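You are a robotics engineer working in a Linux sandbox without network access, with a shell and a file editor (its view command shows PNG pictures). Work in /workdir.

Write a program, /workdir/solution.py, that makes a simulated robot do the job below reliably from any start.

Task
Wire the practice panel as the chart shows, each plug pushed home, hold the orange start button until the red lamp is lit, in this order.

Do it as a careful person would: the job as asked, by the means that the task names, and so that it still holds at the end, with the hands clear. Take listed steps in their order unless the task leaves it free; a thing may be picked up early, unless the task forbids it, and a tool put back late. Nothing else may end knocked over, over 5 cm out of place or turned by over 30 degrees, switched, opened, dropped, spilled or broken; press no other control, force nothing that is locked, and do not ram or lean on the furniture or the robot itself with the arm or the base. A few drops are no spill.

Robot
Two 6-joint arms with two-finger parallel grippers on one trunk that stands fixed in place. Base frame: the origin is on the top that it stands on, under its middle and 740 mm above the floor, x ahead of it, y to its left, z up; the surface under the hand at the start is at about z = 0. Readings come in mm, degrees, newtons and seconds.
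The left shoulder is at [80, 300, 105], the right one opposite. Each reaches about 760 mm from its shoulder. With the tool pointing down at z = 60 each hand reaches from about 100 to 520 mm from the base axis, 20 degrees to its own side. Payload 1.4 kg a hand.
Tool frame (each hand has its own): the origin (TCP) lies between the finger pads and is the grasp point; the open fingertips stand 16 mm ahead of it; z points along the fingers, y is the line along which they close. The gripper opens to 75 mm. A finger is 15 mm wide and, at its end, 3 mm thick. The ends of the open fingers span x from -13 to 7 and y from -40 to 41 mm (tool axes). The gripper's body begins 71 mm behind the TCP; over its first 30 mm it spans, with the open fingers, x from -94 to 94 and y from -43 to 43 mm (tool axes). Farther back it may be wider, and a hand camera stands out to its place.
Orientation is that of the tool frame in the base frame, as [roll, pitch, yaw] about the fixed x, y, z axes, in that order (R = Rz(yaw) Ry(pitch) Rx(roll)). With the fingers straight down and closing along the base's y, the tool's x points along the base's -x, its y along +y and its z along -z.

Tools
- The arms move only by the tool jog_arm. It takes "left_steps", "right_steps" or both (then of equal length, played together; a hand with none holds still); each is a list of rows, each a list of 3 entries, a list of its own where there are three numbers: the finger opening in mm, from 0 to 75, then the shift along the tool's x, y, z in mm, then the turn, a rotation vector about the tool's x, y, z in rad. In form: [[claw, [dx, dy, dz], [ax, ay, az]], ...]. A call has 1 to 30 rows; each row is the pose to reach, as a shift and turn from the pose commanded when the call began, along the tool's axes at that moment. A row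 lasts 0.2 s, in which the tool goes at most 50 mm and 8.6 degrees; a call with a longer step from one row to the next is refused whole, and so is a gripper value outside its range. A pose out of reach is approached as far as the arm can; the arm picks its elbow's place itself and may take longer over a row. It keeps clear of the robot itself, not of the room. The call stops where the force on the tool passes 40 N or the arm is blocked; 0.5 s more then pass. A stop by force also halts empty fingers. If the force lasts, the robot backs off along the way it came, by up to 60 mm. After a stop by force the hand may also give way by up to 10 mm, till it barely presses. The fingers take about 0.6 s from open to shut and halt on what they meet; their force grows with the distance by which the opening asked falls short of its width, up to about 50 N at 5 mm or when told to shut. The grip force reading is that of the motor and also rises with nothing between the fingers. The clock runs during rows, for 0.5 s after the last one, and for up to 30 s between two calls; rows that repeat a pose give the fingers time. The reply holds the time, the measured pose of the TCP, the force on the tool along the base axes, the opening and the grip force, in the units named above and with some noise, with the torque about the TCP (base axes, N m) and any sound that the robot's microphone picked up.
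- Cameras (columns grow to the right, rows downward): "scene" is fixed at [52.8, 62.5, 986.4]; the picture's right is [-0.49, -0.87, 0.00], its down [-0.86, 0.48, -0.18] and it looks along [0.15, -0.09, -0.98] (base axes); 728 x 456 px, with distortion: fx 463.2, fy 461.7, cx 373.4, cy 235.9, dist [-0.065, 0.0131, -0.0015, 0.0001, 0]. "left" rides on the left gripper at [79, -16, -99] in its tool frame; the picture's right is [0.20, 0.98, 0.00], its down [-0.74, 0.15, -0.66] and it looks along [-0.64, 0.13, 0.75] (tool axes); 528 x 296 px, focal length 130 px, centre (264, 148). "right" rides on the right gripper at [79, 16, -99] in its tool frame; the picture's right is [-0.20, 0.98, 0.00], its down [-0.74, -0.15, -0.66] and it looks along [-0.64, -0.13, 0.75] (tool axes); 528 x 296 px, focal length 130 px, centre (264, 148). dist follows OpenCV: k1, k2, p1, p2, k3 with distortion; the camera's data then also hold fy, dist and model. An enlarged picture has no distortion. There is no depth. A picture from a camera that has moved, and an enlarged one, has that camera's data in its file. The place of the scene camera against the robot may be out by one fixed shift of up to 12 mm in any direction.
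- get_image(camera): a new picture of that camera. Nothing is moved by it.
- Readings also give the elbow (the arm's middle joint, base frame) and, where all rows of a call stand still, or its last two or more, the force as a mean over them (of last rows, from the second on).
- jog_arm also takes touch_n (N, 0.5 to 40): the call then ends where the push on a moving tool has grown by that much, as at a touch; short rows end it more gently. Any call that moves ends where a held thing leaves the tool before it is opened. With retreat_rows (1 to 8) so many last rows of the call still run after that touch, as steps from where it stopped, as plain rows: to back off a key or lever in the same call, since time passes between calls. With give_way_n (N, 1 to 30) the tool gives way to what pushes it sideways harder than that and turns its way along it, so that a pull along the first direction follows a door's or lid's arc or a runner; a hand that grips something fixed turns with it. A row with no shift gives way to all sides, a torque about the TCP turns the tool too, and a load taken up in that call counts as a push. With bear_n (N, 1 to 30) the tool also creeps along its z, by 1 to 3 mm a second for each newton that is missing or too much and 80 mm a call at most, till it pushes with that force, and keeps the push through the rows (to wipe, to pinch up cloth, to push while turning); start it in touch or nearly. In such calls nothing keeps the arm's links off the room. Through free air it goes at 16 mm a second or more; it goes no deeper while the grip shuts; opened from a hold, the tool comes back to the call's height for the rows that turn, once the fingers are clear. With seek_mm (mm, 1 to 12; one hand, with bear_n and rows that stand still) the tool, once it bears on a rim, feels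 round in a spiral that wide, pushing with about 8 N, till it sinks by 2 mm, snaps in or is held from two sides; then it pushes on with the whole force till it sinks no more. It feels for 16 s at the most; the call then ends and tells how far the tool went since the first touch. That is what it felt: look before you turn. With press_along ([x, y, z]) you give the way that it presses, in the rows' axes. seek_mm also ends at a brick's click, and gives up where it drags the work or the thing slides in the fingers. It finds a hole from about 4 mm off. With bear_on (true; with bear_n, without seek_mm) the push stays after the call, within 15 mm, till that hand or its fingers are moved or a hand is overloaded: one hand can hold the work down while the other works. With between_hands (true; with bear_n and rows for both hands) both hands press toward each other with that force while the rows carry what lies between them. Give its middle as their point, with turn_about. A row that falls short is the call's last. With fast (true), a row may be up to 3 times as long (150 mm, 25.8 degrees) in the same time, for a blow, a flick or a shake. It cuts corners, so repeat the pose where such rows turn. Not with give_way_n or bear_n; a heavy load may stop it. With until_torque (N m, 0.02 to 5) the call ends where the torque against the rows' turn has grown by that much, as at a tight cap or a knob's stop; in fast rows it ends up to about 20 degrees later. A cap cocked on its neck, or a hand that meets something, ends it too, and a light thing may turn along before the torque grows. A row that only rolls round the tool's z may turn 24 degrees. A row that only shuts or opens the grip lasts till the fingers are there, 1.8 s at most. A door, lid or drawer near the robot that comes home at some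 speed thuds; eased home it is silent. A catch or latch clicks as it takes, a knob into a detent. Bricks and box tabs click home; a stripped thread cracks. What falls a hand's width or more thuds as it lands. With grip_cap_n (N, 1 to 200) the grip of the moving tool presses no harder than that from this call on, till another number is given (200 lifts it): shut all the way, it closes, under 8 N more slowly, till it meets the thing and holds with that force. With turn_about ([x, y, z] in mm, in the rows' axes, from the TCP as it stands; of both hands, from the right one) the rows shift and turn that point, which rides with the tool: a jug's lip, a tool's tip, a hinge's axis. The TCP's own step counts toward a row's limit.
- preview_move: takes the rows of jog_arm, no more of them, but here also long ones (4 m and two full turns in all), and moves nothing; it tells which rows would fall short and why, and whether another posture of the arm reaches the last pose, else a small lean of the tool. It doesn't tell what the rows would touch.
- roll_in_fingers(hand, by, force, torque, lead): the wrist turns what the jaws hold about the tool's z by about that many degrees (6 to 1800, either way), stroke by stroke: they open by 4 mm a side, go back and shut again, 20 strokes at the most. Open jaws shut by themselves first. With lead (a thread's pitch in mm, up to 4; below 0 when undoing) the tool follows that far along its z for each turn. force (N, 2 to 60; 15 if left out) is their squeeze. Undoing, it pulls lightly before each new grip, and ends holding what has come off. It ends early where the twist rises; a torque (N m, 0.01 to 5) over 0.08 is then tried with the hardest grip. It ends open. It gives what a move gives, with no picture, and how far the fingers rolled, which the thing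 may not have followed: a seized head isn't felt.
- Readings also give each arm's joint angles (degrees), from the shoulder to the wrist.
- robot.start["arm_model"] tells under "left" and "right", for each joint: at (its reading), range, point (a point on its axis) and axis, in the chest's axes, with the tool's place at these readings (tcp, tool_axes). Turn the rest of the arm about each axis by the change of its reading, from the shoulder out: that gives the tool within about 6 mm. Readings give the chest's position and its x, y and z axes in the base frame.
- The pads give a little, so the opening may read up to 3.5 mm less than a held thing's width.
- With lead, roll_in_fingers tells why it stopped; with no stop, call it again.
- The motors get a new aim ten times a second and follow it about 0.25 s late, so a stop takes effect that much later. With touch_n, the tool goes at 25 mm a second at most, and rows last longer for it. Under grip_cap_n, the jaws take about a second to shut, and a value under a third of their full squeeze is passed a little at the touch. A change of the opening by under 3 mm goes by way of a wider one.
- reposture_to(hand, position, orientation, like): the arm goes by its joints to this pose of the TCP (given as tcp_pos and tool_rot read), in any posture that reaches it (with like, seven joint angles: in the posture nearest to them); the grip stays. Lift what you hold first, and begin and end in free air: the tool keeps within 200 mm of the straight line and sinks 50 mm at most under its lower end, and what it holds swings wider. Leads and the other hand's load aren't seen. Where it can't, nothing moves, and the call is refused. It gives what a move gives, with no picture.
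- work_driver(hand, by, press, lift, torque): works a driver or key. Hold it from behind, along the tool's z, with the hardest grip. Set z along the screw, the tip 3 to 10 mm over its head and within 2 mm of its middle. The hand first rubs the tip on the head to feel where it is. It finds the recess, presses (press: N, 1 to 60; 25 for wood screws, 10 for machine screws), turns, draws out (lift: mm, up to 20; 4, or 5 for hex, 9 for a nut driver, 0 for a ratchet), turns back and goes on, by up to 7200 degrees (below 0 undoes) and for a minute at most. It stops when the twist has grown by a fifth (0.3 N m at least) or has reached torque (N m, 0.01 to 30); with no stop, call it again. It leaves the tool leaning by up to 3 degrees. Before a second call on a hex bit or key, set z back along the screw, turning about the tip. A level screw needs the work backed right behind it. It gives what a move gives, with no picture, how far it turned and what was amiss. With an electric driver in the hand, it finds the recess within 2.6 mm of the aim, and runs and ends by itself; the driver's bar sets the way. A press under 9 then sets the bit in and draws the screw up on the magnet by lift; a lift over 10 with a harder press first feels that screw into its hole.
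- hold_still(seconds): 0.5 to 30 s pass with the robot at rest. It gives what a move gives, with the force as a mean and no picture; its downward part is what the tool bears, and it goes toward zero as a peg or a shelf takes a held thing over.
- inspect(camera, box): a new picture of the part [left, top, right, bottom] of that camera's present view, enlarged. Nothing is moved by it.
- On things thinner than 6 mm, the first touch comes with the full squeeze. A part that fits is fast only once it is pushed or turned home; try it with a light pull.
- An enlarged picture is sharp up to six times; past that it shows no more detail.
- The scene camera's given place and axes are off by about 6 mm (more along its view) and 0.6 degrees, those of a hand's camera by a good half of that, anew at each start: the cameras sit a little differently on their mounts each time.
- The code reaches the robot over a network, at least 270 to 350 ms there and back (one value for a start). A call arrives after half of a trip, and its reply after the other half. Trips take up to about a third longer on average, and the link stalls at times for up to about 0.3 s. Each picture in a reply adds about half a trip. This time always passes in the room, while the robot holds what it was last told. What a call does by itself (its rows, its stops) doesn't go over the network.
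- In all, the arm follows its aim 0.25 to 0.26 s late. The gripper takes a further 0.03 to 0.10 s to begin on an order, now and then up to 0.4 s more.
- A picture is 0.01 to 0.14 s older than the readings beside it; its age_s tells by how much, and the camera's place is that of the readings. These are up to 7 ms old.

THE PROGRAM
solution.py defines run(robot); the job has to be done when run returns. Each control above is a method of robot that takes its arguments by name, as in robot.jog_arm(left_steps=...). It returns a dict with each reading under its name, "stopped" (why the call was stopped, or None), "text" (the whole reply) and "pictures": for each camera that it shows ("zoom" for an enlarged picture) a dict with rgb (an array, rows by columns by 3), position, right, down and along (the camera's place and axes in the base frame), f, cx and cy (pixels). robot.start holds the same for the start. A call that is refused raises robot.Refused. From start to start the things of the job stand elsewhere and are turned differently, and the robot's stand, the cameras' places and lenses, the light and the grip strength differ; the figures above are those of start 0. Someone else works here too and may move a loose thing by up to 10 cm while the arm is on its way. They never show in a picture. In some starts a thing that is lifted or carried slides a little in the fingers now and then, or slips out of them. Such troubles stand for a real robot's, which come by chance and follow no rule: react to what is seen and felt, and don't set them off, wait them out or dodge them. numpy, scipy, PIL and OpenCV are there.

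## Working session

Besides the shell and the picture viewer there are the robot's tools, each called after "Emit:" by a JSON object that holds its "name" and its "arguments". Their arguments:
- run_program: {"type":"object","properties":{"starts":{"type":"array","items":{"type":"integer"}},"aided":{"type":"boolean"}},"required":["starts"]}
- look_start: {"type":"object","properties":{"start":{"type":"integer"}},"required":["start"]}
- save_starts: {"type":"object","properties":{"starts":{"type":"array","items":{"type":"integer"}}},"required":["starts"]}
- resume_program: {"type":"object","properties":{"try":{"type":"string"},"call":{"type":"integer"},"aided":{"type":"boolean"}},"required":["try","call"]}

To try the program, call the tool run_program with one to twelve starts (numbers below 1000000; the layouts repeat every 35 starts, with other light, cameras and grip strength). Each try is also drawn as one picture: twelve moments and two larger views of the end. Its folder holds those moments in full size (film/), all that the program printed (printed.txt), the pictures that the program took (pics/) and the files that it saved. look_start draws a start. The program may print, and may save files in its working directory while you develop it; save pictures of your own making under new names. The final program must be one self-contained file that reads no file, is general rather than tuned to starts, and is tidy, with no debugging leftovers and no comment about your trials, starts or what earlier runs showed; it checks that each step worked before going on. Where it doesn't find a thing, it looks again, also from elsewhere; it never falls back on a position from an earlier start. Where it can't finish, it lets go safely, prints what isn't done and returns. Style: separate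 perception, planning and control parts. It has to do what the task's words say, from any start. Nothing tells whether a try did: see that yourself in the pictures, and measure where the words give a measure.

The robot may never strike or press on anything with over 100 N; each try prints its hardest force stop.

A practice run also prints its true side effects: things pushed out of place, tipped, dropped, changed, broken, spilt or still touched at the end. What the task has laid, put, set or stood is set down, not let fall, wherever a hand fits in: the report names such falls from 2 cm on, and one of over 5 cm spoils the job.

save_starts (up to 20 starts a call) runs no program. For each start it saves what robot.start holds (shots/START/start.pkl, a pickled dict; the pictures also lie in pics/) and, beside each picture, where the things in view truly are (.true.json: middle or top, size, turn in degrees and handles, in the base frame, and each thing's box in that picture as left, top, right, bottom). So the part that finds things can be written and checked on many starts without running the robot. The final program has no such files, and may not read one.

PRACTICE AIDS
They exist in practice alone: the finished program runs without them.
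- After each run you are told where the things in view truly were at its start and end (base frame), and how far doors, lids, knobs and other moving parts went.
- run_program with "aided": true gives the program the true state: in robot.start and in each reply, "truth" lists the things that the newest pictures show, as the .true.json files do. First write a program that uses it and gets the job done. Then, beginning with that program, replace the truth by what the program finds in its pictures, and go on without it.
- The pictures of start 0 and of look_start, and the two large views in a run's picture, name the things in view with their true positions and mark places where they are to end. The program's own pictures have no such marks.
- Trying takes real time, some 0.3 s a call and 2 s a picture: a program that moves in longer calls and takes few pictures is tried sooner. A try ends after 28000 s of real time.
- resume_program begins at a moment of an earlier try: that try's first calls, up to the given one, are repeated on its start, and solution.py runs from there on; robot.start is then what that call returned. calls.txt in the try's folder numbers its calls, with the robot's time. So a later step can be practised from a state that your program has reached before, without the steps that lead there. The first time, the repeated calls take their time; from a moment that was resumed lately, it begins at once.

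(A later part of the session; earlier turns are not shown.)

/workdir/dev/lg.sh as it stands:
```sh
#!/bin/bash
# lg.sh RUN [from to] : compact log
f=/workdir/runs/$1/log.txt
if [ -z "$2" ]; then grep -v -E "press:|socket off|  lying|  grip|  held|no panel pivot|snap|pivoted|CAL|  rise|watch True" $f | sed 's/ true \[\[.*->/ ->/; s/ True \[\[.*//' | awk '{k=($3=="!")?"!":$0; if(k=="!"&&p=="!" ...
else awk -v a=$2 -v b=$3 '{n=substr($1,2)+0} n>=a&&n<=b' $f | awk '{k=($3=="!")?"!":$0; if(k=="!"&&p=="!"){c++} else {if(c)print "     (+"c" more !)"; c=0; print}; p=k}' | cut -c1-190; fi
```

Emit:
{"name": "run_program", "arguments": {"starts": [133,134,136,137,138,114,115,116,139,127,129,128], "aided": true}}

```text
start 133: the program ran to its end; ended at 1078 s after 524 calls; force stops 0; side effects: none; picture: runs/033_start133/film.png
truly, at the start (base frame, mm): red lead middle [320.0, 438.0, 3.0]; red plug middle [215.0, 378.0, 6.0], turned -50.0 degrees; red plug middle [245.0, 341.0, 6.0], turned -50.0 degrees; yellow lead middle [271.0, 202.0, 3.0]; yellow plug middle [150.0, 215.0, 6.0], turned -84.0 degrees; yellow plug middle [155.0, 167.0, 6.0], turned -84.0 degrees; green lead middle [290.0, -238.0, 3.0]; green plug middle [183.0, -181.0, 6.0], turned -107.0 degrees; blue lead middle [368.0, -308.0, 3.0]; blue plug middle [251.0, -277.0, 6.0], turned -93.0 degrees; blue plug middle [248.0, -325.0, 6.0], turned -93.0 degrees; orange start button middle [333.0, -15.0, 62.0], slid to -0.0 (shut 0.0, open 4.0); red pointer knob middle [402.0, 445.0, 16.0], turned -94.0 degrees; steel thumb nut middle [315.0, 485.0, 7.0], turned -90.0 degrees; orange collar middle [415.0, 520.0, 11.0], turned -90.0 degrees; white cam middle [245.0, 485.0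, 7.0], turned -87.0 degrees
truly, at the end (base frame, mm): red lead middle [351.0, 85.0, 83.0]; red plug middle [297.0, 86.0, 63.0], turned -114.0 degrees; red plug middle [297.0, 132.0, 63.0], turned -119.0 degrees; yellow lead middle [285.0, 8.0, 94.0]; yellow plug middle [277.0, -15.0, 63.0], turned 136.0 degrees; yellow plug middle [237.0, 86.0, 63.0], turned 85.0 degrees; green lead middle [298.0, 3.0, 87.0]; green plug middle [277.0, -65.0, 63.0], turned -52.0 degrees; green plug middle [233.0, -15.0, 63.0], turned 4.0 degrees; blue lead middle [279.0, 48.0, 109.0]; blue plug middle [233.0, -65.0, 63.0], turned -61.0 degrees; blue plug middle [237.0, 132.0, 63.0], turned -26.0 degrees; orange start button middle [333.0, -15.0, 62.0], slid to -0.0 (shut 0.0, open 4.0); red run lamp middle [333.0, -65.0, 58.0], turned -90.0 degrees; white cam middle [245.0, 485.0, 7.0], turned -87.0 degrees; white cam middle [245.0, 545.0, 7.0], turned -102.0 degrees
truly, parts that move: orange start button slides from 0 (shut) to 4 (open) mm: -0 at the start, -0 to 4 on the way, -0 at the end; orange jog button slides from 0 (shut) to 4 (open) mm: -0 at the start, -0 to -0 on the way, -0 at the end
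Done: the panel is wired and the red lamp was lit.

start 134: the program ran to its end; ended at 1174 s after 574 calls; force stops 1, the hardest at 40 N; side effects: none; picture: runs/033_start134/film.png
truly, at the start (base frame, mm): red lead middle [374.0, 259.0, 3.0]; red plug middle [280.0, 336.0, 6.0], turned -118.0 degrees; red plug middle [257.0, 294.0, 6.0], turned -118.0 degrees; yellow lead middle [285.0, 212.0, 3.0]; yellow plug middle [164.0, 208.0, 6.0], turned -100.0 degrees; green lead middle [347.0, -205.0, 3.0]; green plug middle [225.0, -188.0, 6.0], turned -87.0 degrees; green plug middle [231.0, -237.0, 6.0], turned -88.0 degrees; blue lead middle [341.0, -251.0, 4.0]; blue plug middle [232.0, -305.0, 6.0], turned -56.0 degrees; blue plug middle [262.0, -343.0, 6.0], turned -53.0 degrees; orange start button middle [333.0, -15.0, 62.0], slid to -0.0 (shut 0.0, open 4.0); red run lamp middle [333.0, -65.0, 58.0], turned -90.0 degrees; red pointer knob middle [400.0, 445.0, 16.0], turned -90.0 degrees; steel thumb nut middle [315.0, 485.0, 7.0], turned -90.0 degrees; orange collar middle [415.0, 520.0, 11.0], turned -90.0 degrees
truly, at the end (base frame, mm): red lead middle [318.0, 64.0, 80.0]; red plug middle [297.0, 132.0, 63.0], turned -130.0 degrees; red plug middle [297.0, 86.0, 63.0], turned 64.0 degrees; yellow lead middle [255.0, 57.0, 81.0]; yellow plug middle [277.0, -15.0, 63.0], turned -1.0 degrees; yellow plug middle [237.0, 86.0, 63.0], turned -143.0 degrees; green lead middle [295.0, -19.0, 85.0]; green plug middle [277.0, -65.0, 63.0], turned -47.0 degrees; green plug middle [233.0, -15.0, 63.0], turned 6.0 degrees; blue lead middle [258.0, 32.0, 85.0]; blue plug middle [233.0, -65.0, 63.0], turned 140.0 degrees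; blue plug middle [237.0, 132.0, 63.0], turned -116.0 degrees; orange start button middle [333.0, -15.0, 62.0], slid to -0.0 (shut 0.0, open 4.0); red run lamp middle [333.0, -65.0, 58.0], turned -90.0 degrees; white cam middle [245.0, 485.0, 7.0], turned -87.0 degrees; white cam middle [245.0, 545.0, 7.0], turned -102.0 degrees
truly, parts that move: orange start button slides from 0 (shut) to 4 (open) mm: -0 at the start, -0 to 4 on the way, -0 at the end; orange jog button slides from 0 (shut) to 4 (open) mm: -0 at the start, -0 to -0 on the way, -0 at the end
Setback: the blue plug is not in the fingers.
Done: the panel is wired and the red lamp was lit.

start 136: the program ran to its end; ended at 1700 s after 672 calls; force stops 0; side effects: none; picture: runs/033_start136/film.png
truly, at the start (base frame, mm): red lead middle [275.0, 362.0, 3.0]; yellow lead middle [391.0, 303.0, 3.0]; yellow plug middle [277.0, 342.0, 6.0], turned -98.0 degrees; yellow plug middle [270.0, 295.0, 6.0], turned -98.0 degrees; green lead middle [353.0, -144.0, 14.0]; green plug middle [319.0, -96.0, 6.0], turned -124.0 degrees; green plug middle [292.0, -136.0, 6.0], turned -124.0 degrees; blue lead middle [318.0, -192.0, 3.0]; blue plug middle [197.0, -190.0, 6.0], turned -54.0 degrees; blue plug middle [225.0, -228.0, 6.0], turned -54.0 degrees; orange start button middle [283.0, 85.0, 62.0], slid to -0.0 (shut 0.0, open 4.0); red run lamp middle [283.0, 35.0, 58.0], turned -90.0 degrees; orange jog button middle [283.0, 137.0, 62.0], slid to -0.0 (shut 0.0, open 4.0); red pointer knob middle [350.0, 545.0, 16.0], turned -90.0 degrees; wiring chart middle [494.0, 12.0, 133.0], turned -96.0 degrees; steel thumb nut middle [265.0, 585.0, 7.0], turned -90.0 degrees
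truly, at the end (base frame, mm): red lead middle [275.0, 363.0, 3.0]; red plug middle [179.0, 437.0, 6.0], turned -117.0 degrees; red plug middle [157.0, 394.0, 6.0], turned -118.0 degrees; yellow lead middle [130.0, 161.0, 42.0]; yellow plug middle [187.0, 186.0, 63.0], turned -100.0 degrees; yellow plug middle [104.0, 103.0, 6.0], turned 74.0 degrees; green lead middle [260.0, 50.0, 75.0]; green plug middle [227.0, 35.0, 63.0], turned -32.0 degrees; green plug middle [334.0, 12.0, 20.0], turned 9.0 degrees; blue lead middle [258.0, 4.0, 89.0]; blue plug middle [183.0, 35.0, 63.0], turned -9.0 degrees; orange start button middle [283.0, 85.0, 62.0], slid to -0.0 (shut 0.0, open 4.0); red run lamp middle [283.0, 35.0, 58.0], turned -90.0 degrees; orange jog button middle [283.0, 137.0, 62.0], slid to -0.0 (shut 0.0, open 4.0); wiring chart middle [496.0, 12.0, 133.0], turned -95.0 degrees
truly, parts that move: orange start button slides from 0 (shut) to 4 (open) mm: -0 at the start, -0 to -0 on the way, -0 at the end; orange jog button slides from 0 (shut) to 4 (open) mm: -0 at the start, -0 to -0 on the way, -0 at the end
Setback: no green plug lies under the right hand.
Setback: no loose green plug was found where a hand can take it.
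Setback: no loose green plug was found where a hand can take it.
Setback: the right hand cannot take the green plug where it lies.
Setback: no loose green plug was found where a hand can take it.
Setback: the left hand cannot take the green plug where it lies.
Setback: no green plug lies under the left hand.
Setback: the right hand cannot take the green plug where it lies.
dev time cap

start 137: the program ran to its end; ended at 1701 s after 866 calls; force stops 0; side effects: panel yellow lead b is still touched; panel yellow lead is still touched; picture: runs/033_start137/film.png
truly, at the start (base frame, mm): red lead middle [345.0, 327.0, 3.0]; red plug middle [223.0, 326.0, 6.0], turned -78.0 degrees; red plug middle [233.0, 279.0, 6.0], turned -78.0 degrees; yellow lead middle [276.0, 183.0, 3.0]; yellow plug middle [173.0, 228.0, 6.0], turned -117.0 degrees; yellow plug middle [152.0, 185.0, 6.0], turned -117.0 degrees; green lead middle [281.0, -160.0, 3.0]; green plug middle [158.0, -160.0, 6.0], turned -53.0 degrees; green plug middle [187.0, -198.0, 6.0], turned -53.0 degrees; blue lead middle [277.0, -291.0, 3.0]; blue plug middle [156.0, -283.0, 6.0], turned -82.0 degrees; blue plug middle [162.0, -330.0, 6.0], turned -82.0 degrees; orange start button middle [333.0, -15.0, 62.0], slid to -0.0 (shut 0.0, open 4.0); red run lamp middle [333.0, -65.0, 58.0], turned -90.0 degrees; red pointer knob middle [400.0, 445.0, 16.0], turned -90.0 degrees; steel thumb nut middle [315.0, 485.0, 7.0], turned -90.0 degrees
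truly, at the end (base frame, mm): red lead middle [349.0, 103.0, 75.0]; red plug middle [298.0, 86.0, 64.0], turned -141.0 degrees; red plug middle [297.0, 132.0, 63.0], turned -120.0 degrees; yellow lead middle [229.0, 78.0, 64.0]; yellow plug middle [237.0, 86.0, 63.0], turned 79.0 degrees; yellow plug middle [157.0, 51.0, 44.0], turned 175.0 degrees; green lead middle [319.0, 61.0, 53.0]; green plug middle [233.0, -15.0, 63.0], turned 60.0 degrees; green plug middle [424.0, -17.0, 6.0], turned 43.0 degrees; blue lead middle [211.0, 55.0, 74.0]; blue plug middle [237.0, 132.0, 63.0], turned -23.0 degrees; orange start button middle [333.0, -15.0, 62.0], slid to -0.0 (shut 0.0, open 4.0); red run lamp middle [333.0, -65.0, 58.0], turned -90.0 degrees; orange jog button middle [333.0, 37.0, 62.0], slid to -0.0 (shut 0.0, open 4.0); wiring chart middle [575.0, 84.0, 133.0], turned -103.0 degrees
truly, parts that move: orange start button slides from 0 (shut) to 4 (open) mm: -0 at the start, -0 to -0 on the way, -0 at the end; orange jog button slides from 0 (shut) to 4 (open) mm: -0 at the start, -0 to -0 on the way, -0 at the end
Setback: the yellow plug does not go into socket FUSE 2.
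Setback: the red plug is not home in socket FUSE 1.
dev time cap

start 138: the program ran to its end; ended at 1073 s after 540 calls; force stops 0; side effects: none; picture: runs/033_start138/film.png
truly, at the start (base frame, mm): red lead middle [430.0, 343.0, 3.0]; red plug middle [312.0, 371.0, 6.0], turned -92.0 degrees; red plug middle [310.0, 323.0, 6.0], turned -92.0 degrees; yellow lead middle [357.0, 197.0, 3.0]; yellow plug middle [260.0, 269.0, 6.0], turned -115.0 degrees; yellow plug middle [239.0, 226.0, 6.0], turned -115.0 degrees; green lead middle [395.0, -167.0, 3.0]; green plug middle [275.0, -185.0, 6.0], turned -70.0 degrees; green plug middle [292.0, -230.0, 6.0], turned -70.0 degrees; blue lead middle [288.0, -250.0, 3.0]; blue plug middle [179.0, -193.0, 6.0], turned -83.0 degrees; blue plug middle [184.0, -241.0, 6.0], turned -83.0 degrees; orange start button middle [333.0, -15.0, 62.0], slid to -0.0 (shut 0.0, open 4.0); red run lamp middle [333.0, -65.0, 58.0], turned -90.0 degrees; red pointer knob middle [400.0, 445.0, 16.0], turned -90.0 degrees; steel thumb nut middle [315.0, 485.0, 7.0], turned -90.0 degrees
truly, at the end (base frame, mm): red lead middle [346.0, 77.0, 91.0]; red plug middle [297.0, 86.0, 63.0], turned -114.0 degrees; red plug middle [297.0, 132.0, 63.0], turned -120.0 degrees; yellow lead middle [263.0, -12.0, 108.0]; yellow plug middle [277.0, -15.0, 63.0], turned 135.0 degrees; yellow plug middle [237.0, 86.0, 63.0], turned -130.0 degrees; green lead middle [301.0, 1.0, 93.0]; green plug middle [277.0, -65.0, 63.0], turned -50.0 degrees; green plug middle [233.0, -15.0, 63.0], turned -40.0 degrees; blue lead middle [273.0, 29.0, 106.0]; blue plug middle [233.0, -65.0, 63.0], turned -70.0 degrees; blue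 plug middle [237.0, 132.0, 63.0], turned -70.0 degrees; orange start button middle [333.0, -15.0, 62.0], slid to -0.0 (shut 0.0, open 4.0); red run lamp middle [333.0, -65.0, 58.0], turned -90.0 degrees; white cam middle [245.0, 485.0, 7.0], turned -87.0 degrees; white cam middle [245.0, 545.0, 7.0], turned -102.0 degrees
truly, parts that move: orange start button slides from 0 (shut) to 4 (open) mm: -0 at the start, -0 to 4 on the way, -0 at the end; orange jog button slides from 0 (shut) to 4 (open) mm: -0 at the start, -0 to -0 on the way, -0 at the end
Done: the panel is wired and the red lamp was lit.

start 114: the program ran to its end; ended at 1068 s after 516 calls; force stops 0; side effects: none; picture: runs/033_start114/film.png
truly, at the start (base frame, mm): red lead middle [393.0, 431.0, 3.0]; red plug middle [283.0, 494.0, 6.0], turned -110.0 degrees; red plug middle [282.0, 453.0, 6.0], turned -117.0 degrees; yellow lead middle [331.0, 369.0, 4.0]; yellow plug middle [211.0, 371.0, 6.0], turned -81.0 degrees; yellow plug middle [217.0, 324.0, 6.0], turned -79.0 degrees; green lead middle [370.0, -144.0, 3.0]; green plug middle [263.0, -86.0, 6.0], turned -107.0 degrees; green plug middle [249.0, -132.0, 6.0], turned -107.0 degrees; blue lead middle [218.0, -143.0, 3.0]; blue plug middle [100.0, -171.0, 6.0], turned -65.0 degrees; blue plug middle [120.0, -214.0, 6.0], turned -65.0 degrees; orange start button middle [333.0, 85.0, 62.0], slid to -0.0 (shut 0.0, open 4.0); red run lamp middle [333.0, 35.0, 58.0], turned -90.0 degrees; white cam middle [245.0, 585.0, 7.0], turned -87.0 degrees; steel thumb nut middle [315.0, 585.0, 7.0], turned -90.0 degrees
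truly, at the end (base frame, mm): red lead middle [306.0, 204.0, 89.0]; red plug middle [297.0, 186.0, 63.0], turned -34.0 degrees; red plug middle [297.0, 232.0, 63.0], turned 152.0 degrees; yellow lead middle [297.0, 151.0, 89.0]; yellow plug middle [277.0, 85.0, 63.0], turned 136.0 degrees; yellow plug middle [237.0, 186.0, 63.0], turned -100.0 degrees; green lead middle [298.0, 105.0, 86.0]; green plug middle [277.0, 35.0, 63.0], turned -41.0 degrees; green plug middle [233.0, 85.0, 63.0], turned 14.0 degrees; blue lead middle [254.0, 118.0, 102.0]; blue plug middle [233.0, 35.0, 63.0], turned -8.0 degrees; blue plug middle [237.0, 232.0, 63.0], turned 54.0 degrees; orange start button middle [333.0, 85.0, 62.0], slid to -0.0 (shut 0.0, open 4.0); red run lamp middle [333.0, 35.0, 58.0], turned -90.0 degrees; white cam middle [245.0, 585.0, 7.0], turned -87.0 degrees; steel thumb nut middle [315.0, 585.0, 7.0], turned -90.0 degrees
truly, parts that move: orange start button slides from 0 (shut) to 4 (open) mm: -0 at the start, -0 to 4 on the way, -0 at the end; orange jog button slides from 0 (shut) to 4 (open) mm: -0 at the start, -0 to -0 on the way, -0 at the end
Done: the panel is wired and the red lamp was lit.

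start 115: the program ran to its end; ended at 1186 s after 551 calls; force stops 0; side effects: none; picture: runs/033_start115/film.png
truly, at the start (base frame, mm): red lead middle [463.0, 371.0, 3.0]; red plug middle [342.0, 372.0, 6.0], turned -79.0 degrees; red plug middle [351.0, 325.0, 6.0], turned -79.0 degrees; yellow lead middle [257.0, 178.0, 3.0]; yellow plug middle [157.0, 206.0, 6.0], turned -117.0 degrees; yellow plug middle [136.0, 163.0, 6.0], turned -117.0 degrees; green lead middle [260.0, -178.0, 3.0]; green plug middle [139.0, -177.0, 6.0], turned -79.0 degrees; green plug middle [148.0, -224.0, 6.0], turned -79.0 degrees; blue lead middle [390.0, -339.0, 3.0]; blue plug middle [270.0, -317.0, 6.0], turned -89.0 degrees; blue plug middle [271.0, -365.0, 6.0], turned -89.0 degrees; orange start button middle [333.0, -15.0, 62.0], slid to -0.0 (shut 0.0, open 4.0); red run lamp middle [333.0, -65.0, 58.0], turned -90.0 degrees; red pointer knob middle [400.0, 445.0, 16.0], turned -90.0 degrees; steel thumb nut middle [315.0, 485.0, 7.0], turned -90.0 degrees
truly, at the end (base frame, mm): red lead middle [347.0, 82.0, 83.0]; red plug middle [297.0, 132.0, 63.0], turned -120.0 degrees; red plug middle [297.0, 86.0, 63.0], turned 21.0 degrees; yellow lead middle [253.0, 12.0, 83.0]; yellow plug middle [237.0, 86.0, 63.0], turned -130.0 degrees; yellow plug middle [277.0, -15.0, 63.0], turned -42.0 degrees; green lead middle [299.0, 0.0, 91.0]; green plug middle [277.0, -65.0, 63.0], turned -39.0 degrees; green plug middle [233.0, -15.0, 63.0], turned 15.0 degrees; blue lead middle [267.0, 60.0, 94.0]; blue plug middle [233.0, -65.0, 63.0], turned -59.0 degrees; blue plug middle [237.0, 132.0, 63.0], turned 20.0 degrees; orange start button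 middle [333.0, -15.0, 62.0], slid to -0.0 (shut 0.0, open 4.0); red run lamp middle [333.0, -65.0, 58.0], turned -90.0 degrees; white cam middle [245.0, 485.0, 7.0], turned -87.0 degrees; white cam middle [245.0, 545.0, 7.0], turned -102.0 degrees
truly, parts that move: orange start button slides from 0 (shut) to 4 (open) mm: -0 at the start, -0 to 4 on the way, -0 at the end; orange jog button slides from 0 (shut) to 4 (open) mm: -0 at the start, -0 to -0 on the way, -0 at the end
Done: the panel is wired and the red lamp was lit.

start 116: the program ran to its end; ended at 1351 s after 690 calls; force stops 0; side effects: none; picture: runs/033_start116/film.png
truly, at the start (base frame, mm): red lead middle [288.0, 273.0, 5.0]; red plug middle [207.0, 365.0, 6.0], turned -127.0 degrees; red plug middle [179.0, 326.0, 6.0], turned -128.0 degrees; yellow lead middle [263.0, 291.0, 3.0]; yellow plug middle [150.0, 248.0, 6.0], turned -58.0 degrees; yellow plug middle [175.0, 207.0, 6.0], turned -59.0 degrees; green lead middle [292.0, -196.0, 4.0]; green plug middle [168.0, -177.0, 6.0], turned -71.0 degrees; green plug middle [183.0, -223.0, 6.0], turned -71.0 degrees; blue lead middle [425.0, -201.0, 3.0]; blue plug middle [316.0, -256.0, 6.0], turned -51.0 degrees; blue plug middle [346.0, -294.0, 6.0], turned -52.0 degrees; orange start button middle [333.0, -15.0, 62.0], slid to -0.0 (shut 0.0, open 4.0); red run lamp middle [333.0, -65.0, 58.0], turned -90.0 degrees; red pointer knob middle [400.0, 445.0, 16.0], turned -90.0 degrees; steel thumb nut middle [315.0, 485.0, 7.0], turned -90.0 degrees
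truly, at the end (base frame, mm): red lead middle [339.0, 88.0, 78.0]; red plug middle [297.0, 132.0, 63.0], turned -129.0 degrees; red plug middle [297.0, 86.0, 63.0], turned 19.0 degrees; yellow lead middle [254.0, -11.0, 96.0]; yellow plug middle [277.0, -15.0, 63.0], turned 180.0 degrees; yellow plug middle [237.0, 86.0, 63.0], turned -139.0 degrees; green lead middle [243.0, -54.0, 75.0]; green plug middle [277.0, -65.0, 63.0], turned -40.0 degrees; green plug middle [233.0, -15.0, 63.0], turned 54.0 degrees; blue lead middle [221.0, 64.0, 92.0]; blue plug middle [233.0, -65.0, 63.0], turned -40.0 degrees; blue plug middle [237.0, 132.0, 63.0], turned -29.0 degrees; orange start button middle [333.0, -15.0, 62.0], slid to -0.0 (shut 0.0, open 4.0); red run lamp middle [333.0, -65.0, 58.0], turned -90.0 degrees; white cam middle [245.0, 485.0, 7.0], turned -87.0 degrees; white cam middle [245.0, 545.0, 7.0], turned -102.0 degrees
truly, parts that move: orange start button slides from 0 (shut) to 4 (open) mm: -0 at the start, -0 to 4 on the way, -0 at the end; orange jog button slides from 0 (shut) to 4 (open) mm: -0 at the start, -0 to -0 on the way, -0 at the end
Done: the panel is wired and the red lamp was lit.

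start 139: the program ran to its end; ended at 1701 s after 810 calls; force stops 0; side effects: none; picture: runs/033_start139/film.png
truly, at the start (base frame, mm): red lead middle [353.0, 325.0, 3.0]; red plug middle [234.0, 353.0, 6.0], turned -92.0 degrees; red plug middle [233.0, 305.0, 6.0], turned -92.0 degrees; yellow lead middle [268.0, 200.0, 3.0]; yellow plug middle [149.0, 226.0, 6.0], turned -91.0 degrees; yellow plug middle [149.0, 178.0, 6.0], turned -91.0 degrees; green lead middle [286.0, -258.0, 3.0]; green plug middle [195.0, -178.0, 6.0], turned -120.0 degrees; green plug middle [171.0, -220.0, 6.0], turned -120.0 degrees; blue lead middle [476.0, -323.0, 3.0]; blue plug middle [367.0, -263.0, 6.0], turned -101.0 degrees; blue plug middle [361.0, -316.0, 6.0], turned -96.0 degrees; orange start button middle [333.0, -15.0, 62.0], slid to -0.0 (shut 0.0, open 4.0); red run lamp middle [333.0, -65.0, 58.0], turned -90.0 degrees; red pointer knob middle [400.0, 445.0, 16.0], turned -90.0 degrees; steel thumb nut middle [315.0, 485.0, 7.0], turned -90.0 degrees
truly, at the end (base frame, mm): red lead middle [343.0, 86.0, 88.0]; red plug middle [297.0, 86.0, 63.0], turned -160.0 degrees; red plug middle [297.0, 132.0, 63.0], turned -122.0 degrees; yellow lead middle [291.0, -2.0, 96.0]; yellow plug middle [277.0, -15.0, 63.0], turned -179.0 degrees; yellow plug middle [237.0, 86.0, 63.0], turned -140.0 degrees; green lead middle [294.0, 6.0, 87.0]; green plug middle [277.0, -65.0, 63.0], turned -40.0 degrees; green plug middle [233.0, -15.0, 63.0], turned -30.0 degrees; blue lead middle [209.0, 73.0, 105.0]; blue plug middle [237.0, 132.0, 63.0], turned 155.0 degrees; blue plug middle [233.0, -65.0, 63.0], turned -35.0 degrees; orange start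 button middle [333.0, -15.0, 62.0], slid to -0.0 (shut 0.0, open 4.0); red run lamp middle [333.0, -65.0, 58.0], turned -90.0 degrees; orange jog button middle [333.0, 37.0, 62.0], slid to -0.0 (shut 0.0, open 4.0); white cam middle [245.0, 485.0, 7.0], turned -87.0 degrees
truly, parts that move: orange start button slides from 0 (shut) to 4 (open) mm: -0 at the start, -0 to -0 on the way, -0 at the end; orange jog button slides from 0 (shut) to 4 (open) mm: -0 at the start, -0 to -0 on the way, -0 at the end
Setback: no blue plug lies under the right hand.
Setback: the blue plug is not in the fingers.
Setback: no blue plug lies under the right hand.
Setback: no loose blue plug was found where a hand can take it.
dev time cap

start 127: the program ran to its end; ended at 1387 s after 686 calls; force stops 0; side effects: none; picture: runs/033_start127/film.png
truly, at the start (base frame, mm): red lead middle [228.0, 158.0, 3.0]; red plug middle [112.0, 179.0, 6.0], turned -96.0 degrees; red plug middle [107.0, 132.0, 6.0], turned -96.0 degrees; yellow lead middle [405.0, 105.0, 3.0]; yellow plug middle [307.0, 143.0, 6.0], turned -122.0 degrees; yellow plug middle [282.0, 102.0, 6.0], turned -122.0 degrees; green lead middle [284.0, -263.0, 3.0]; green plug middle [159.0, -254.0, 6.0], turned -71.0 degrees; green plug middle [175.0, -299.0, 6.0], turned -71.0 degrees; blue lead middle [398.0, -455.0, 3.0]; blue plug middle [302.0, -380.0, 6.0], turned -117.0 degrees; blue plug middle [281.0, -423.0, 6.0], turned -117.0 degrees; orange start button middle [333.0, -115.0, 62.0], slid to -0.0 (shut 0.0, open 4.0); red run lamp middle [333.0, -165.0, 58.0], turned -90.0 degrees; red pointer knob middle [400.0, 345.0, 16.0], turned -90.0 degrees; steel thumb nut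 middle [315.0, 385.0, 7.0], turned -90.0 degrees
truly, at the end (base frame, mm): red lead middle [295.0, 11.0, 77.0]; red plug middle [297.0, 32.0, 63.0], turned -141.0 degrees; red plug middle [297.0, -14.0, 63.0], turned 5.0 degrees; yellow lead middle [233.0, -86.0, 86.0]; yellow plug middle [237.0, -14.0, 63.0], turned -151.0 degrees; yellow plug middle [277.0, -115.0, 63.0], turned -60.0 degrees; green lead middle [293.0, -109.0, 98.0]; green plug middle [233.0, -115.0, 63.0], turned -116.0 degrees; green plug middle [277.0, -165.0, 63.0], turned -76.0 degrees; blue lead middle [229.0, -39.0, 88.0]; blue plug middle [237.0, 32.0, 63.0], turned 143.0 degrees; blue plug middle [233.0, -165.0, 63.0], turned -70.0 degrees; orange start button middle [333.0, -115.0, 62.0], slid to -0.0 (shut 0.0, open 4.0); red run lamp middle [333.0, -165.0, 58.0], turned -90.0 degrees; white cam middle [245.0, 505.0, 7.0], turned -82.0 degrees; white cam middle [245.0, 445.0, 7.0], turned -102.0 degrees
truly, parts that move: orange start button slides from 0 (shut) to 4 (open) mm: -0 at the start, -0 to 4 on the way, -0 at the end; orange jog button slides from 0 (shut) to 4 (open) mm: -0 at the start, -0 to -0 on the way, -0 at the end
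Setback: the left arm fell short on its way.
Setback: the left hand cannot take the green plug where it lies.
Setback: the right hand cannot take the green plug where it lies.
Setback: no loose green plug was found where a hand can take it.
Done: the panel is wired and the red lamp was lit.

start 129: the program ran to its end; ended at 1704 s after 845 calls; force stops 0; side effects: panel red lead a is still touched; panel red lead is still touched; picture: runs/033_start129/film.png
truly, at the start (base frame, mm): red lead middle [226.0, 182.0, 6.0]; red plug middle [126.0, 124.0, 6.0], turned -59.0 degrees; red plug middle [151.0, 83.0, 6.0], turned -59.0 degrees; yellow lead middle [344.0, 202.0, 3.0]; yellow plug middle [223.0, 197.0, 6.0], turned -76.0 degrees; yellow plug middle [235.0, 150.0, 6.0], turned -76.0 degrees; green lead middle [430.0, -303.0, 3.0]; green plug middle [331.0, -299.0, 6.0], turned -72.0 degrees; green plug middle [346.0, -345.0, 6.0], turned -72.0 degrees; blue lead middle [227.0, -318.0, 3.0]; blue plug middle [147.0, -409.0, 6.0], turned -53.0 degrees; orange start button middle [333.0, -115.0, 62.0], slid to -0.0 (shut 0.0, open 4.0); red run lamp middle [333.0, -165.0, 58.0], turned -90.0 degrees; red pointer knob middle [400.0, 345.0, 16.0], turned -90.0 degrees; steel thumb nut middle [315.0, 385.0, 7.0], turned -90.0 degrees; orange collar middle [415.0, 420.0, 11.0], turned -90.0 degrees
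truly, at the end (base frame, mm): red lead middle [323.0, 11.0, 95.0]; red plug middle [293.0, -14.0, 104.0], turned -40.0 degrees; red plug middle [297.0, 32.0, 63.0], turned 141.0 degrees; yellow lead middle [267.0, -112.0, 90.0]; yellow plug middle [277.0, -115.0, 63.0], turned -180.0 degrees; yellow plug middle [237.0, -14.0, 63.0], turned -150.0 degrees; green lead middle [291.0, -165.0, 109.0]; blue lead middle [223.0, -43.0, 108.0]; blue plug middle [237.0, 32.0, 63.0], turned -163.0 degrees; blue plug middle [233.0, -165.0, 63.0], turned -81.0 degrees; orange start button middle [333.0, -115.0, 62.0], slid to -0.0 (shut 0.0, open 4.0); red run lamp middle [333.0, -165.0, 58.0], turned -90.0 degrees; orange jog button middle [333.0, -63.0, 62.0], slid to -0.0 (shut 0.0, open 4.0); wiring chart middle [575.0, -166.0, 133.0], turned -94.0 degrees; white cam middle [245.0, 385.0, 7.0], turned -87.0 degrees; red pointer knob middle [400.0, 345.0, 16.0], turned -90.0 degrees
truly, parts that move: orange start button slides from 0 (shut) to 4 (open) mm: -0 at the start, -0 to -0 on the way, -0 at the end; orange jog button slides from 0 (shut) to 4 (open) mm: -0 at the start, -0 to -0 on the way, -0 at the end
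Setback: the red plug does not go into socket +24 V.
Setback: the right arm met something on its way.
dev time cap

start 128: the program ran to its end; ended at 1555 s after 798 calls; force stops 0; side effects: none; picture: runs/033_start128/film.png
truly, at the start (base frame, mm): red lead middle [480.0, 481.0, 3.0]; red plug middle [385.0, 526.0, 6.0], turned -126.0 degrees; red plug middle [357.0, 488.0, 6.0], turned -126.0 degrees; yellow lead middle [555.0, 363.0, 3.0]; yellow plug middle [483.0, 460.0, 6.0], turned -132.0 degrees; yellow plug middle [451.0, 424.0, 6.0], turned -132.0 degrees; green lead middle [324.0, 17.0, 3.0]; green plug middle [223.0, 85.0, 6.0], turned -112.0 degrees; green plug middle [205.0, 40.0, 6.0], turned -112.0 degrees; blue lead middle [65.0, 37.0, 3.0]; blue plug middle [79.0, 158.0, 6.0], turned -175.0 degrees; blue plug middle [31.0, 153.0, 6.0], turned -175.0 degrees; orange start button middle [366.0, 178.0, 62.0], slid to -0.0 (shut 0.0, open 4.0); red run lamp middle [331.0, 143.0, 58.0], turned -135.0 degrees; orange jog button middle [403.0, 215.0, 62.0], slid to -0.0 (shut 0.0, open 4.0); wiring chart middle [577.0, 15.0, 133.0], turned -131.0 degrees
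truly, at the end (base frame, mm): red lead middle [477.0, 271.0, 81.0]; red plug middle [445.0, 308.0, 63.0], turned -125.0 degrees; red plug middle [412.0, 275.0, 63.0], turned 155.0 degrees; yellow lead middle [372.0, 234.0, 91.0]; yellow plug middle [327.0, 218.0, 63.0], turned -80.0 degrees; yellow plug middle [370.0, 317.0, 63.0], turned -87.0 degrees; green lead middle [347.0, 209.0, 73.0]; green plug middle [291.0, 182.0, 63.0], turned -94.0 degrees; green plug middle [296.0, 249.0, 63.0], turned -48.0 degrees; blue lead middle [376.0, 253.0, 101.0]; blue plug middle [260.0, 214.0, 63.0], turned -94.0 degrees; blue plug middle [402.0, 350.0, 63.0], turned -115.0 degrees; orange start button middle [366.0, 178.0, 62.0], slid to -0.0 (shut 0.0, open 4.0); red run lamp middle [331.0, 143.0, 58.0], turned -135.0 degrees; orange jog button middle [403.0, 215.0, 62.0], slid to -0.0 (shut 0.0, open 4.0); wiring chart middle [577.0, 15.0, 133.0], turned -131.0 degrees
truly, parts that move: orange start button slides from 0 (shut) to 4 (open) mm: -0 at the start, -0 to 4 on the way, -0 at the end; orange jog button slides from 0 (shut) to 4 (open) mm: -0 at the start, -0 to -0 on the way, -0 at the end
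Setback: the left hand cannot reach socket START 13.
Done: the panel is wired and the red lamp was lit.
```

```bash
cd /workdir; dev/lg.sh 033_start136
```

```text
[33 71s] STEP green [] -> None
[33 71s] HANDSEARCH green
[41 101s] STEP green [[86, -207, 5, 146, 0], [59, -247, 6, 147, 2]] -> ('right', 'right', 'RUN X1', [86, -207], 'cost 42.2 grasp 7.6 open 27 angle 85')
[105 210s] INSERTED RUN X1
[109 222s] STEP green [] -> None
[109 222s] HANDSEARCH green
[114 241s]   ! ['left hand out of reach, approached as far as the arm can: row 7 (row 7: the arm would meet']
[130 292s] STEP green [[92, -110, 5, 11, -3], [102, -87, 6, -78, 2]] -> ('right', 'right', 'START 14', [102, -87], 'cost 44.1 grasp 19.9 open 19 angle -95')
[133 300s] NOT SEEN LYING 130
[133 300s]   (raise) no green plug lies under the right hand
[136 308s] STEP green [] -> None
[136 308s] HANDSEARCH green
[142 328s]   no panel search_spot
[165 400s]   learn [ 0.1  0.2 -1.  -6.9  1.8  1.9]
[167 404s]   learn [ 0.2  0.2 -0.5 -4.9 -1.9  1.2]
[175 423s]   no panel search_spot
[194 480s]   no panel search_spot
[196 484s]   no panel search_spot
[199 495s]   no panel search_spot
[201 502s]   no panel search_spot
[203 507s]   no panel search_spot
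[204 511s] STEP green [] -> None
[204 511s]   (raise) no loose green plug was found where a hand can take it
[204 511s] CHECK START 14
[213 540s]   examined ('START 14',) None [[-8, -75, 63, -122, 89], [100, -98, 22, -68, 54]]
[214 546s] FREE green
[225 567s]   ! ['heard: pop']
[227 568s] UNPLUGGED ('RUN X1',) [[-9, -78, 88, -122, 89], [100, -99, 21, -67, 53]]
[229 576s] TOWED [  60.8 -538.6  143.6] [[64, -539, 119, 150, 83], [108, -578, 12, -14, 25]]
[253 619s] INSERTED RUN X1
[257 632s] STEP green [] -> None
[257 632s] HANDSEARCH green
[263 652s]   learn [-0.1  0.1  0.4 -1.2  7.4 -0.4]
[279 701s]   learn [-0.2  0.2  1.3  5.2 -0.   2.5]
[283 716s] STEP green [[33, -164, 6, -127, -3], [21, -165, 5, -75, -1]] -> None
[283 716s]   (raise) no loose green plug was found where a hand can take it
[283 716s] FREE green
[293 737s]   ! ['heard: pop']
[295 738s] UNPLUGGED ('RUN X1',) [[-9, -77, 87, -122, 89], [13, -172, 17, 119, 40]]
[297 746s] TOWED [ 245.2 -471.9  223.6] [[253, -474, 200, 170, 83], [258, -461, 25, -77, 70]]
[322 791s] INSERTED RUN X1
[326 804s] STEP green [] -> None
[326 804s] HANDSEARCH green
[340 852s] STEP green [[101, -167, 5, 91, -3]] -> ('right', 'right', 'START 14', [101, -167], 'cost 30.9 grasp 4.1 open 27 angle 77')
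[346 868s]   (raise) the right hand cannot take the green plug where it lies
[349 876s] STEP green [] -> None
[349 876s] HANDSEARCH green
[355 896s]   learn [ 0.   0.1  0.4 -1.1  7.2 -0.3]
[382 975s]   no panel search_spot
[390 996s]   no panel search_spot
[394 1013s]   no panel search_spot
[397 1022s]   no panel search_spot
[409 1056s]   no panel search_spot
[412 1065s]   no panel search_spot
[414 1068s]   no panel search_spot
[416 1074s]   no panel search_spot
[417 1077s] STEP green [] -> None
[417 1077s]   (raise) no loose green plug was found where a hand can take it
[417 1077s] CHECK START 14
[426 1104s]   examined ('START 14',) None [[-8, -75, 63, -123, 89], [98, -141, 18, -83, 41]]
[427 1112s] FREE green
[438 1133s]   ! ['heard: pop']
[440 1135s] UNPLUGGED ('RUN X1',) [[-8, -76, 91, -122, 89], [98, -141, 18, -83, 41]]
[442 1142s] TOWED [ 250.5 -462.9  223.6] [[261, -465, 203, 171, 83], [265, -451, 25, -76, 70]]
[467 1187s] INSERTED RUN X1
[471 1200s] STEP green [] -> None
[471 1200s] HANDSEARCH green
[477 1220s]   no panel search_spot
[484 1246s] STEP green [[112, -64, 7, -85, 5]] -> ('left', 'left', 'START 14', [112, -64], 'cost 33.0 grasp 5.9 open 27 angle 71')
[486 1251s]   (raise) the left hand cannot take the green plug where it lies
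[489 1257s] STEP green [] -> None
[489 1257s] HANDSEARCH green
[495 1278s]   learn [-0.1  0.2  0.4 -1.5  5.9  0.1]
[496 1286s] STEP green [[105, -48, 7, -79, 4]] -> ('left', 'left', 'START 14', [105, -48], 'cost 41.5 grasp 17.2 open 19 angle -87')
[499 1292s] NOT SEEN LYING 130
[499 1292s]   (raise) no green plug lies under the left hand
[502 1301s] STEP green [] -> None
[502 1301s] HANDSEARCH green
[509 1328s] STEP green [[112, -65, 8, -85, 4]] -> ('right', 'right', 'START 14', [112, -65], 'cost 38.2 grasp 11.0 open 27 angle 103')
[515 1342s]   (raise) the right hand cannot take the green plug where it lies
[521 1355s] STEP blue [] -> None
[521 1355s] HANDSEARCH blue
[536 1406s] STEP blue [[2, -331, 6, 40, 0]] -> ('right', 'right', 'RUN X2', [2, -331], 'cost 73.5 grasp 7.2 open 38 angle 66')
[537 1410s]   ! ['right hand out of reach, approached as far as the arm can: row 14 (row 14: the arm would m']
[587 1502s] INSERTED RUN X2
[591 1514s] STEP yellow [[43, 233, 6, 172, 0]] -> ('left', 'left', 'FUSE 2', [43, 233], 'cost 49.4 grasp 2.8 open 27 angle 66')
[639 1603s] INSERTED FUSE 2
[643 1615s] STEP yellow [] -> None
[643 1615s] HANDSEARCH yellow
[650 1638s] STEP yellow [[63, 203, 7, 113, 1]] -> ('left', 'left', 'START 13', [63, 203], 'cost 53.5 grasp 8.5 open 27 angle -89')
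[667 1679s] LAID [-155.8   -1.9   76.5] [[-48, 76, 63, 170, 90], [-131, -7, 6, -16, 0]]
[670 1686s] STEP yellow [[-131, -6, 6, -16, 0]] -> ('left', 'left', 'START 13', [-131, -6], 'cost 28.4 grasp 2.9 open 27 angle 66')
[672 1700s] TIME CAP
[672 1700s] cpu 185.0 wall 2113.9
```

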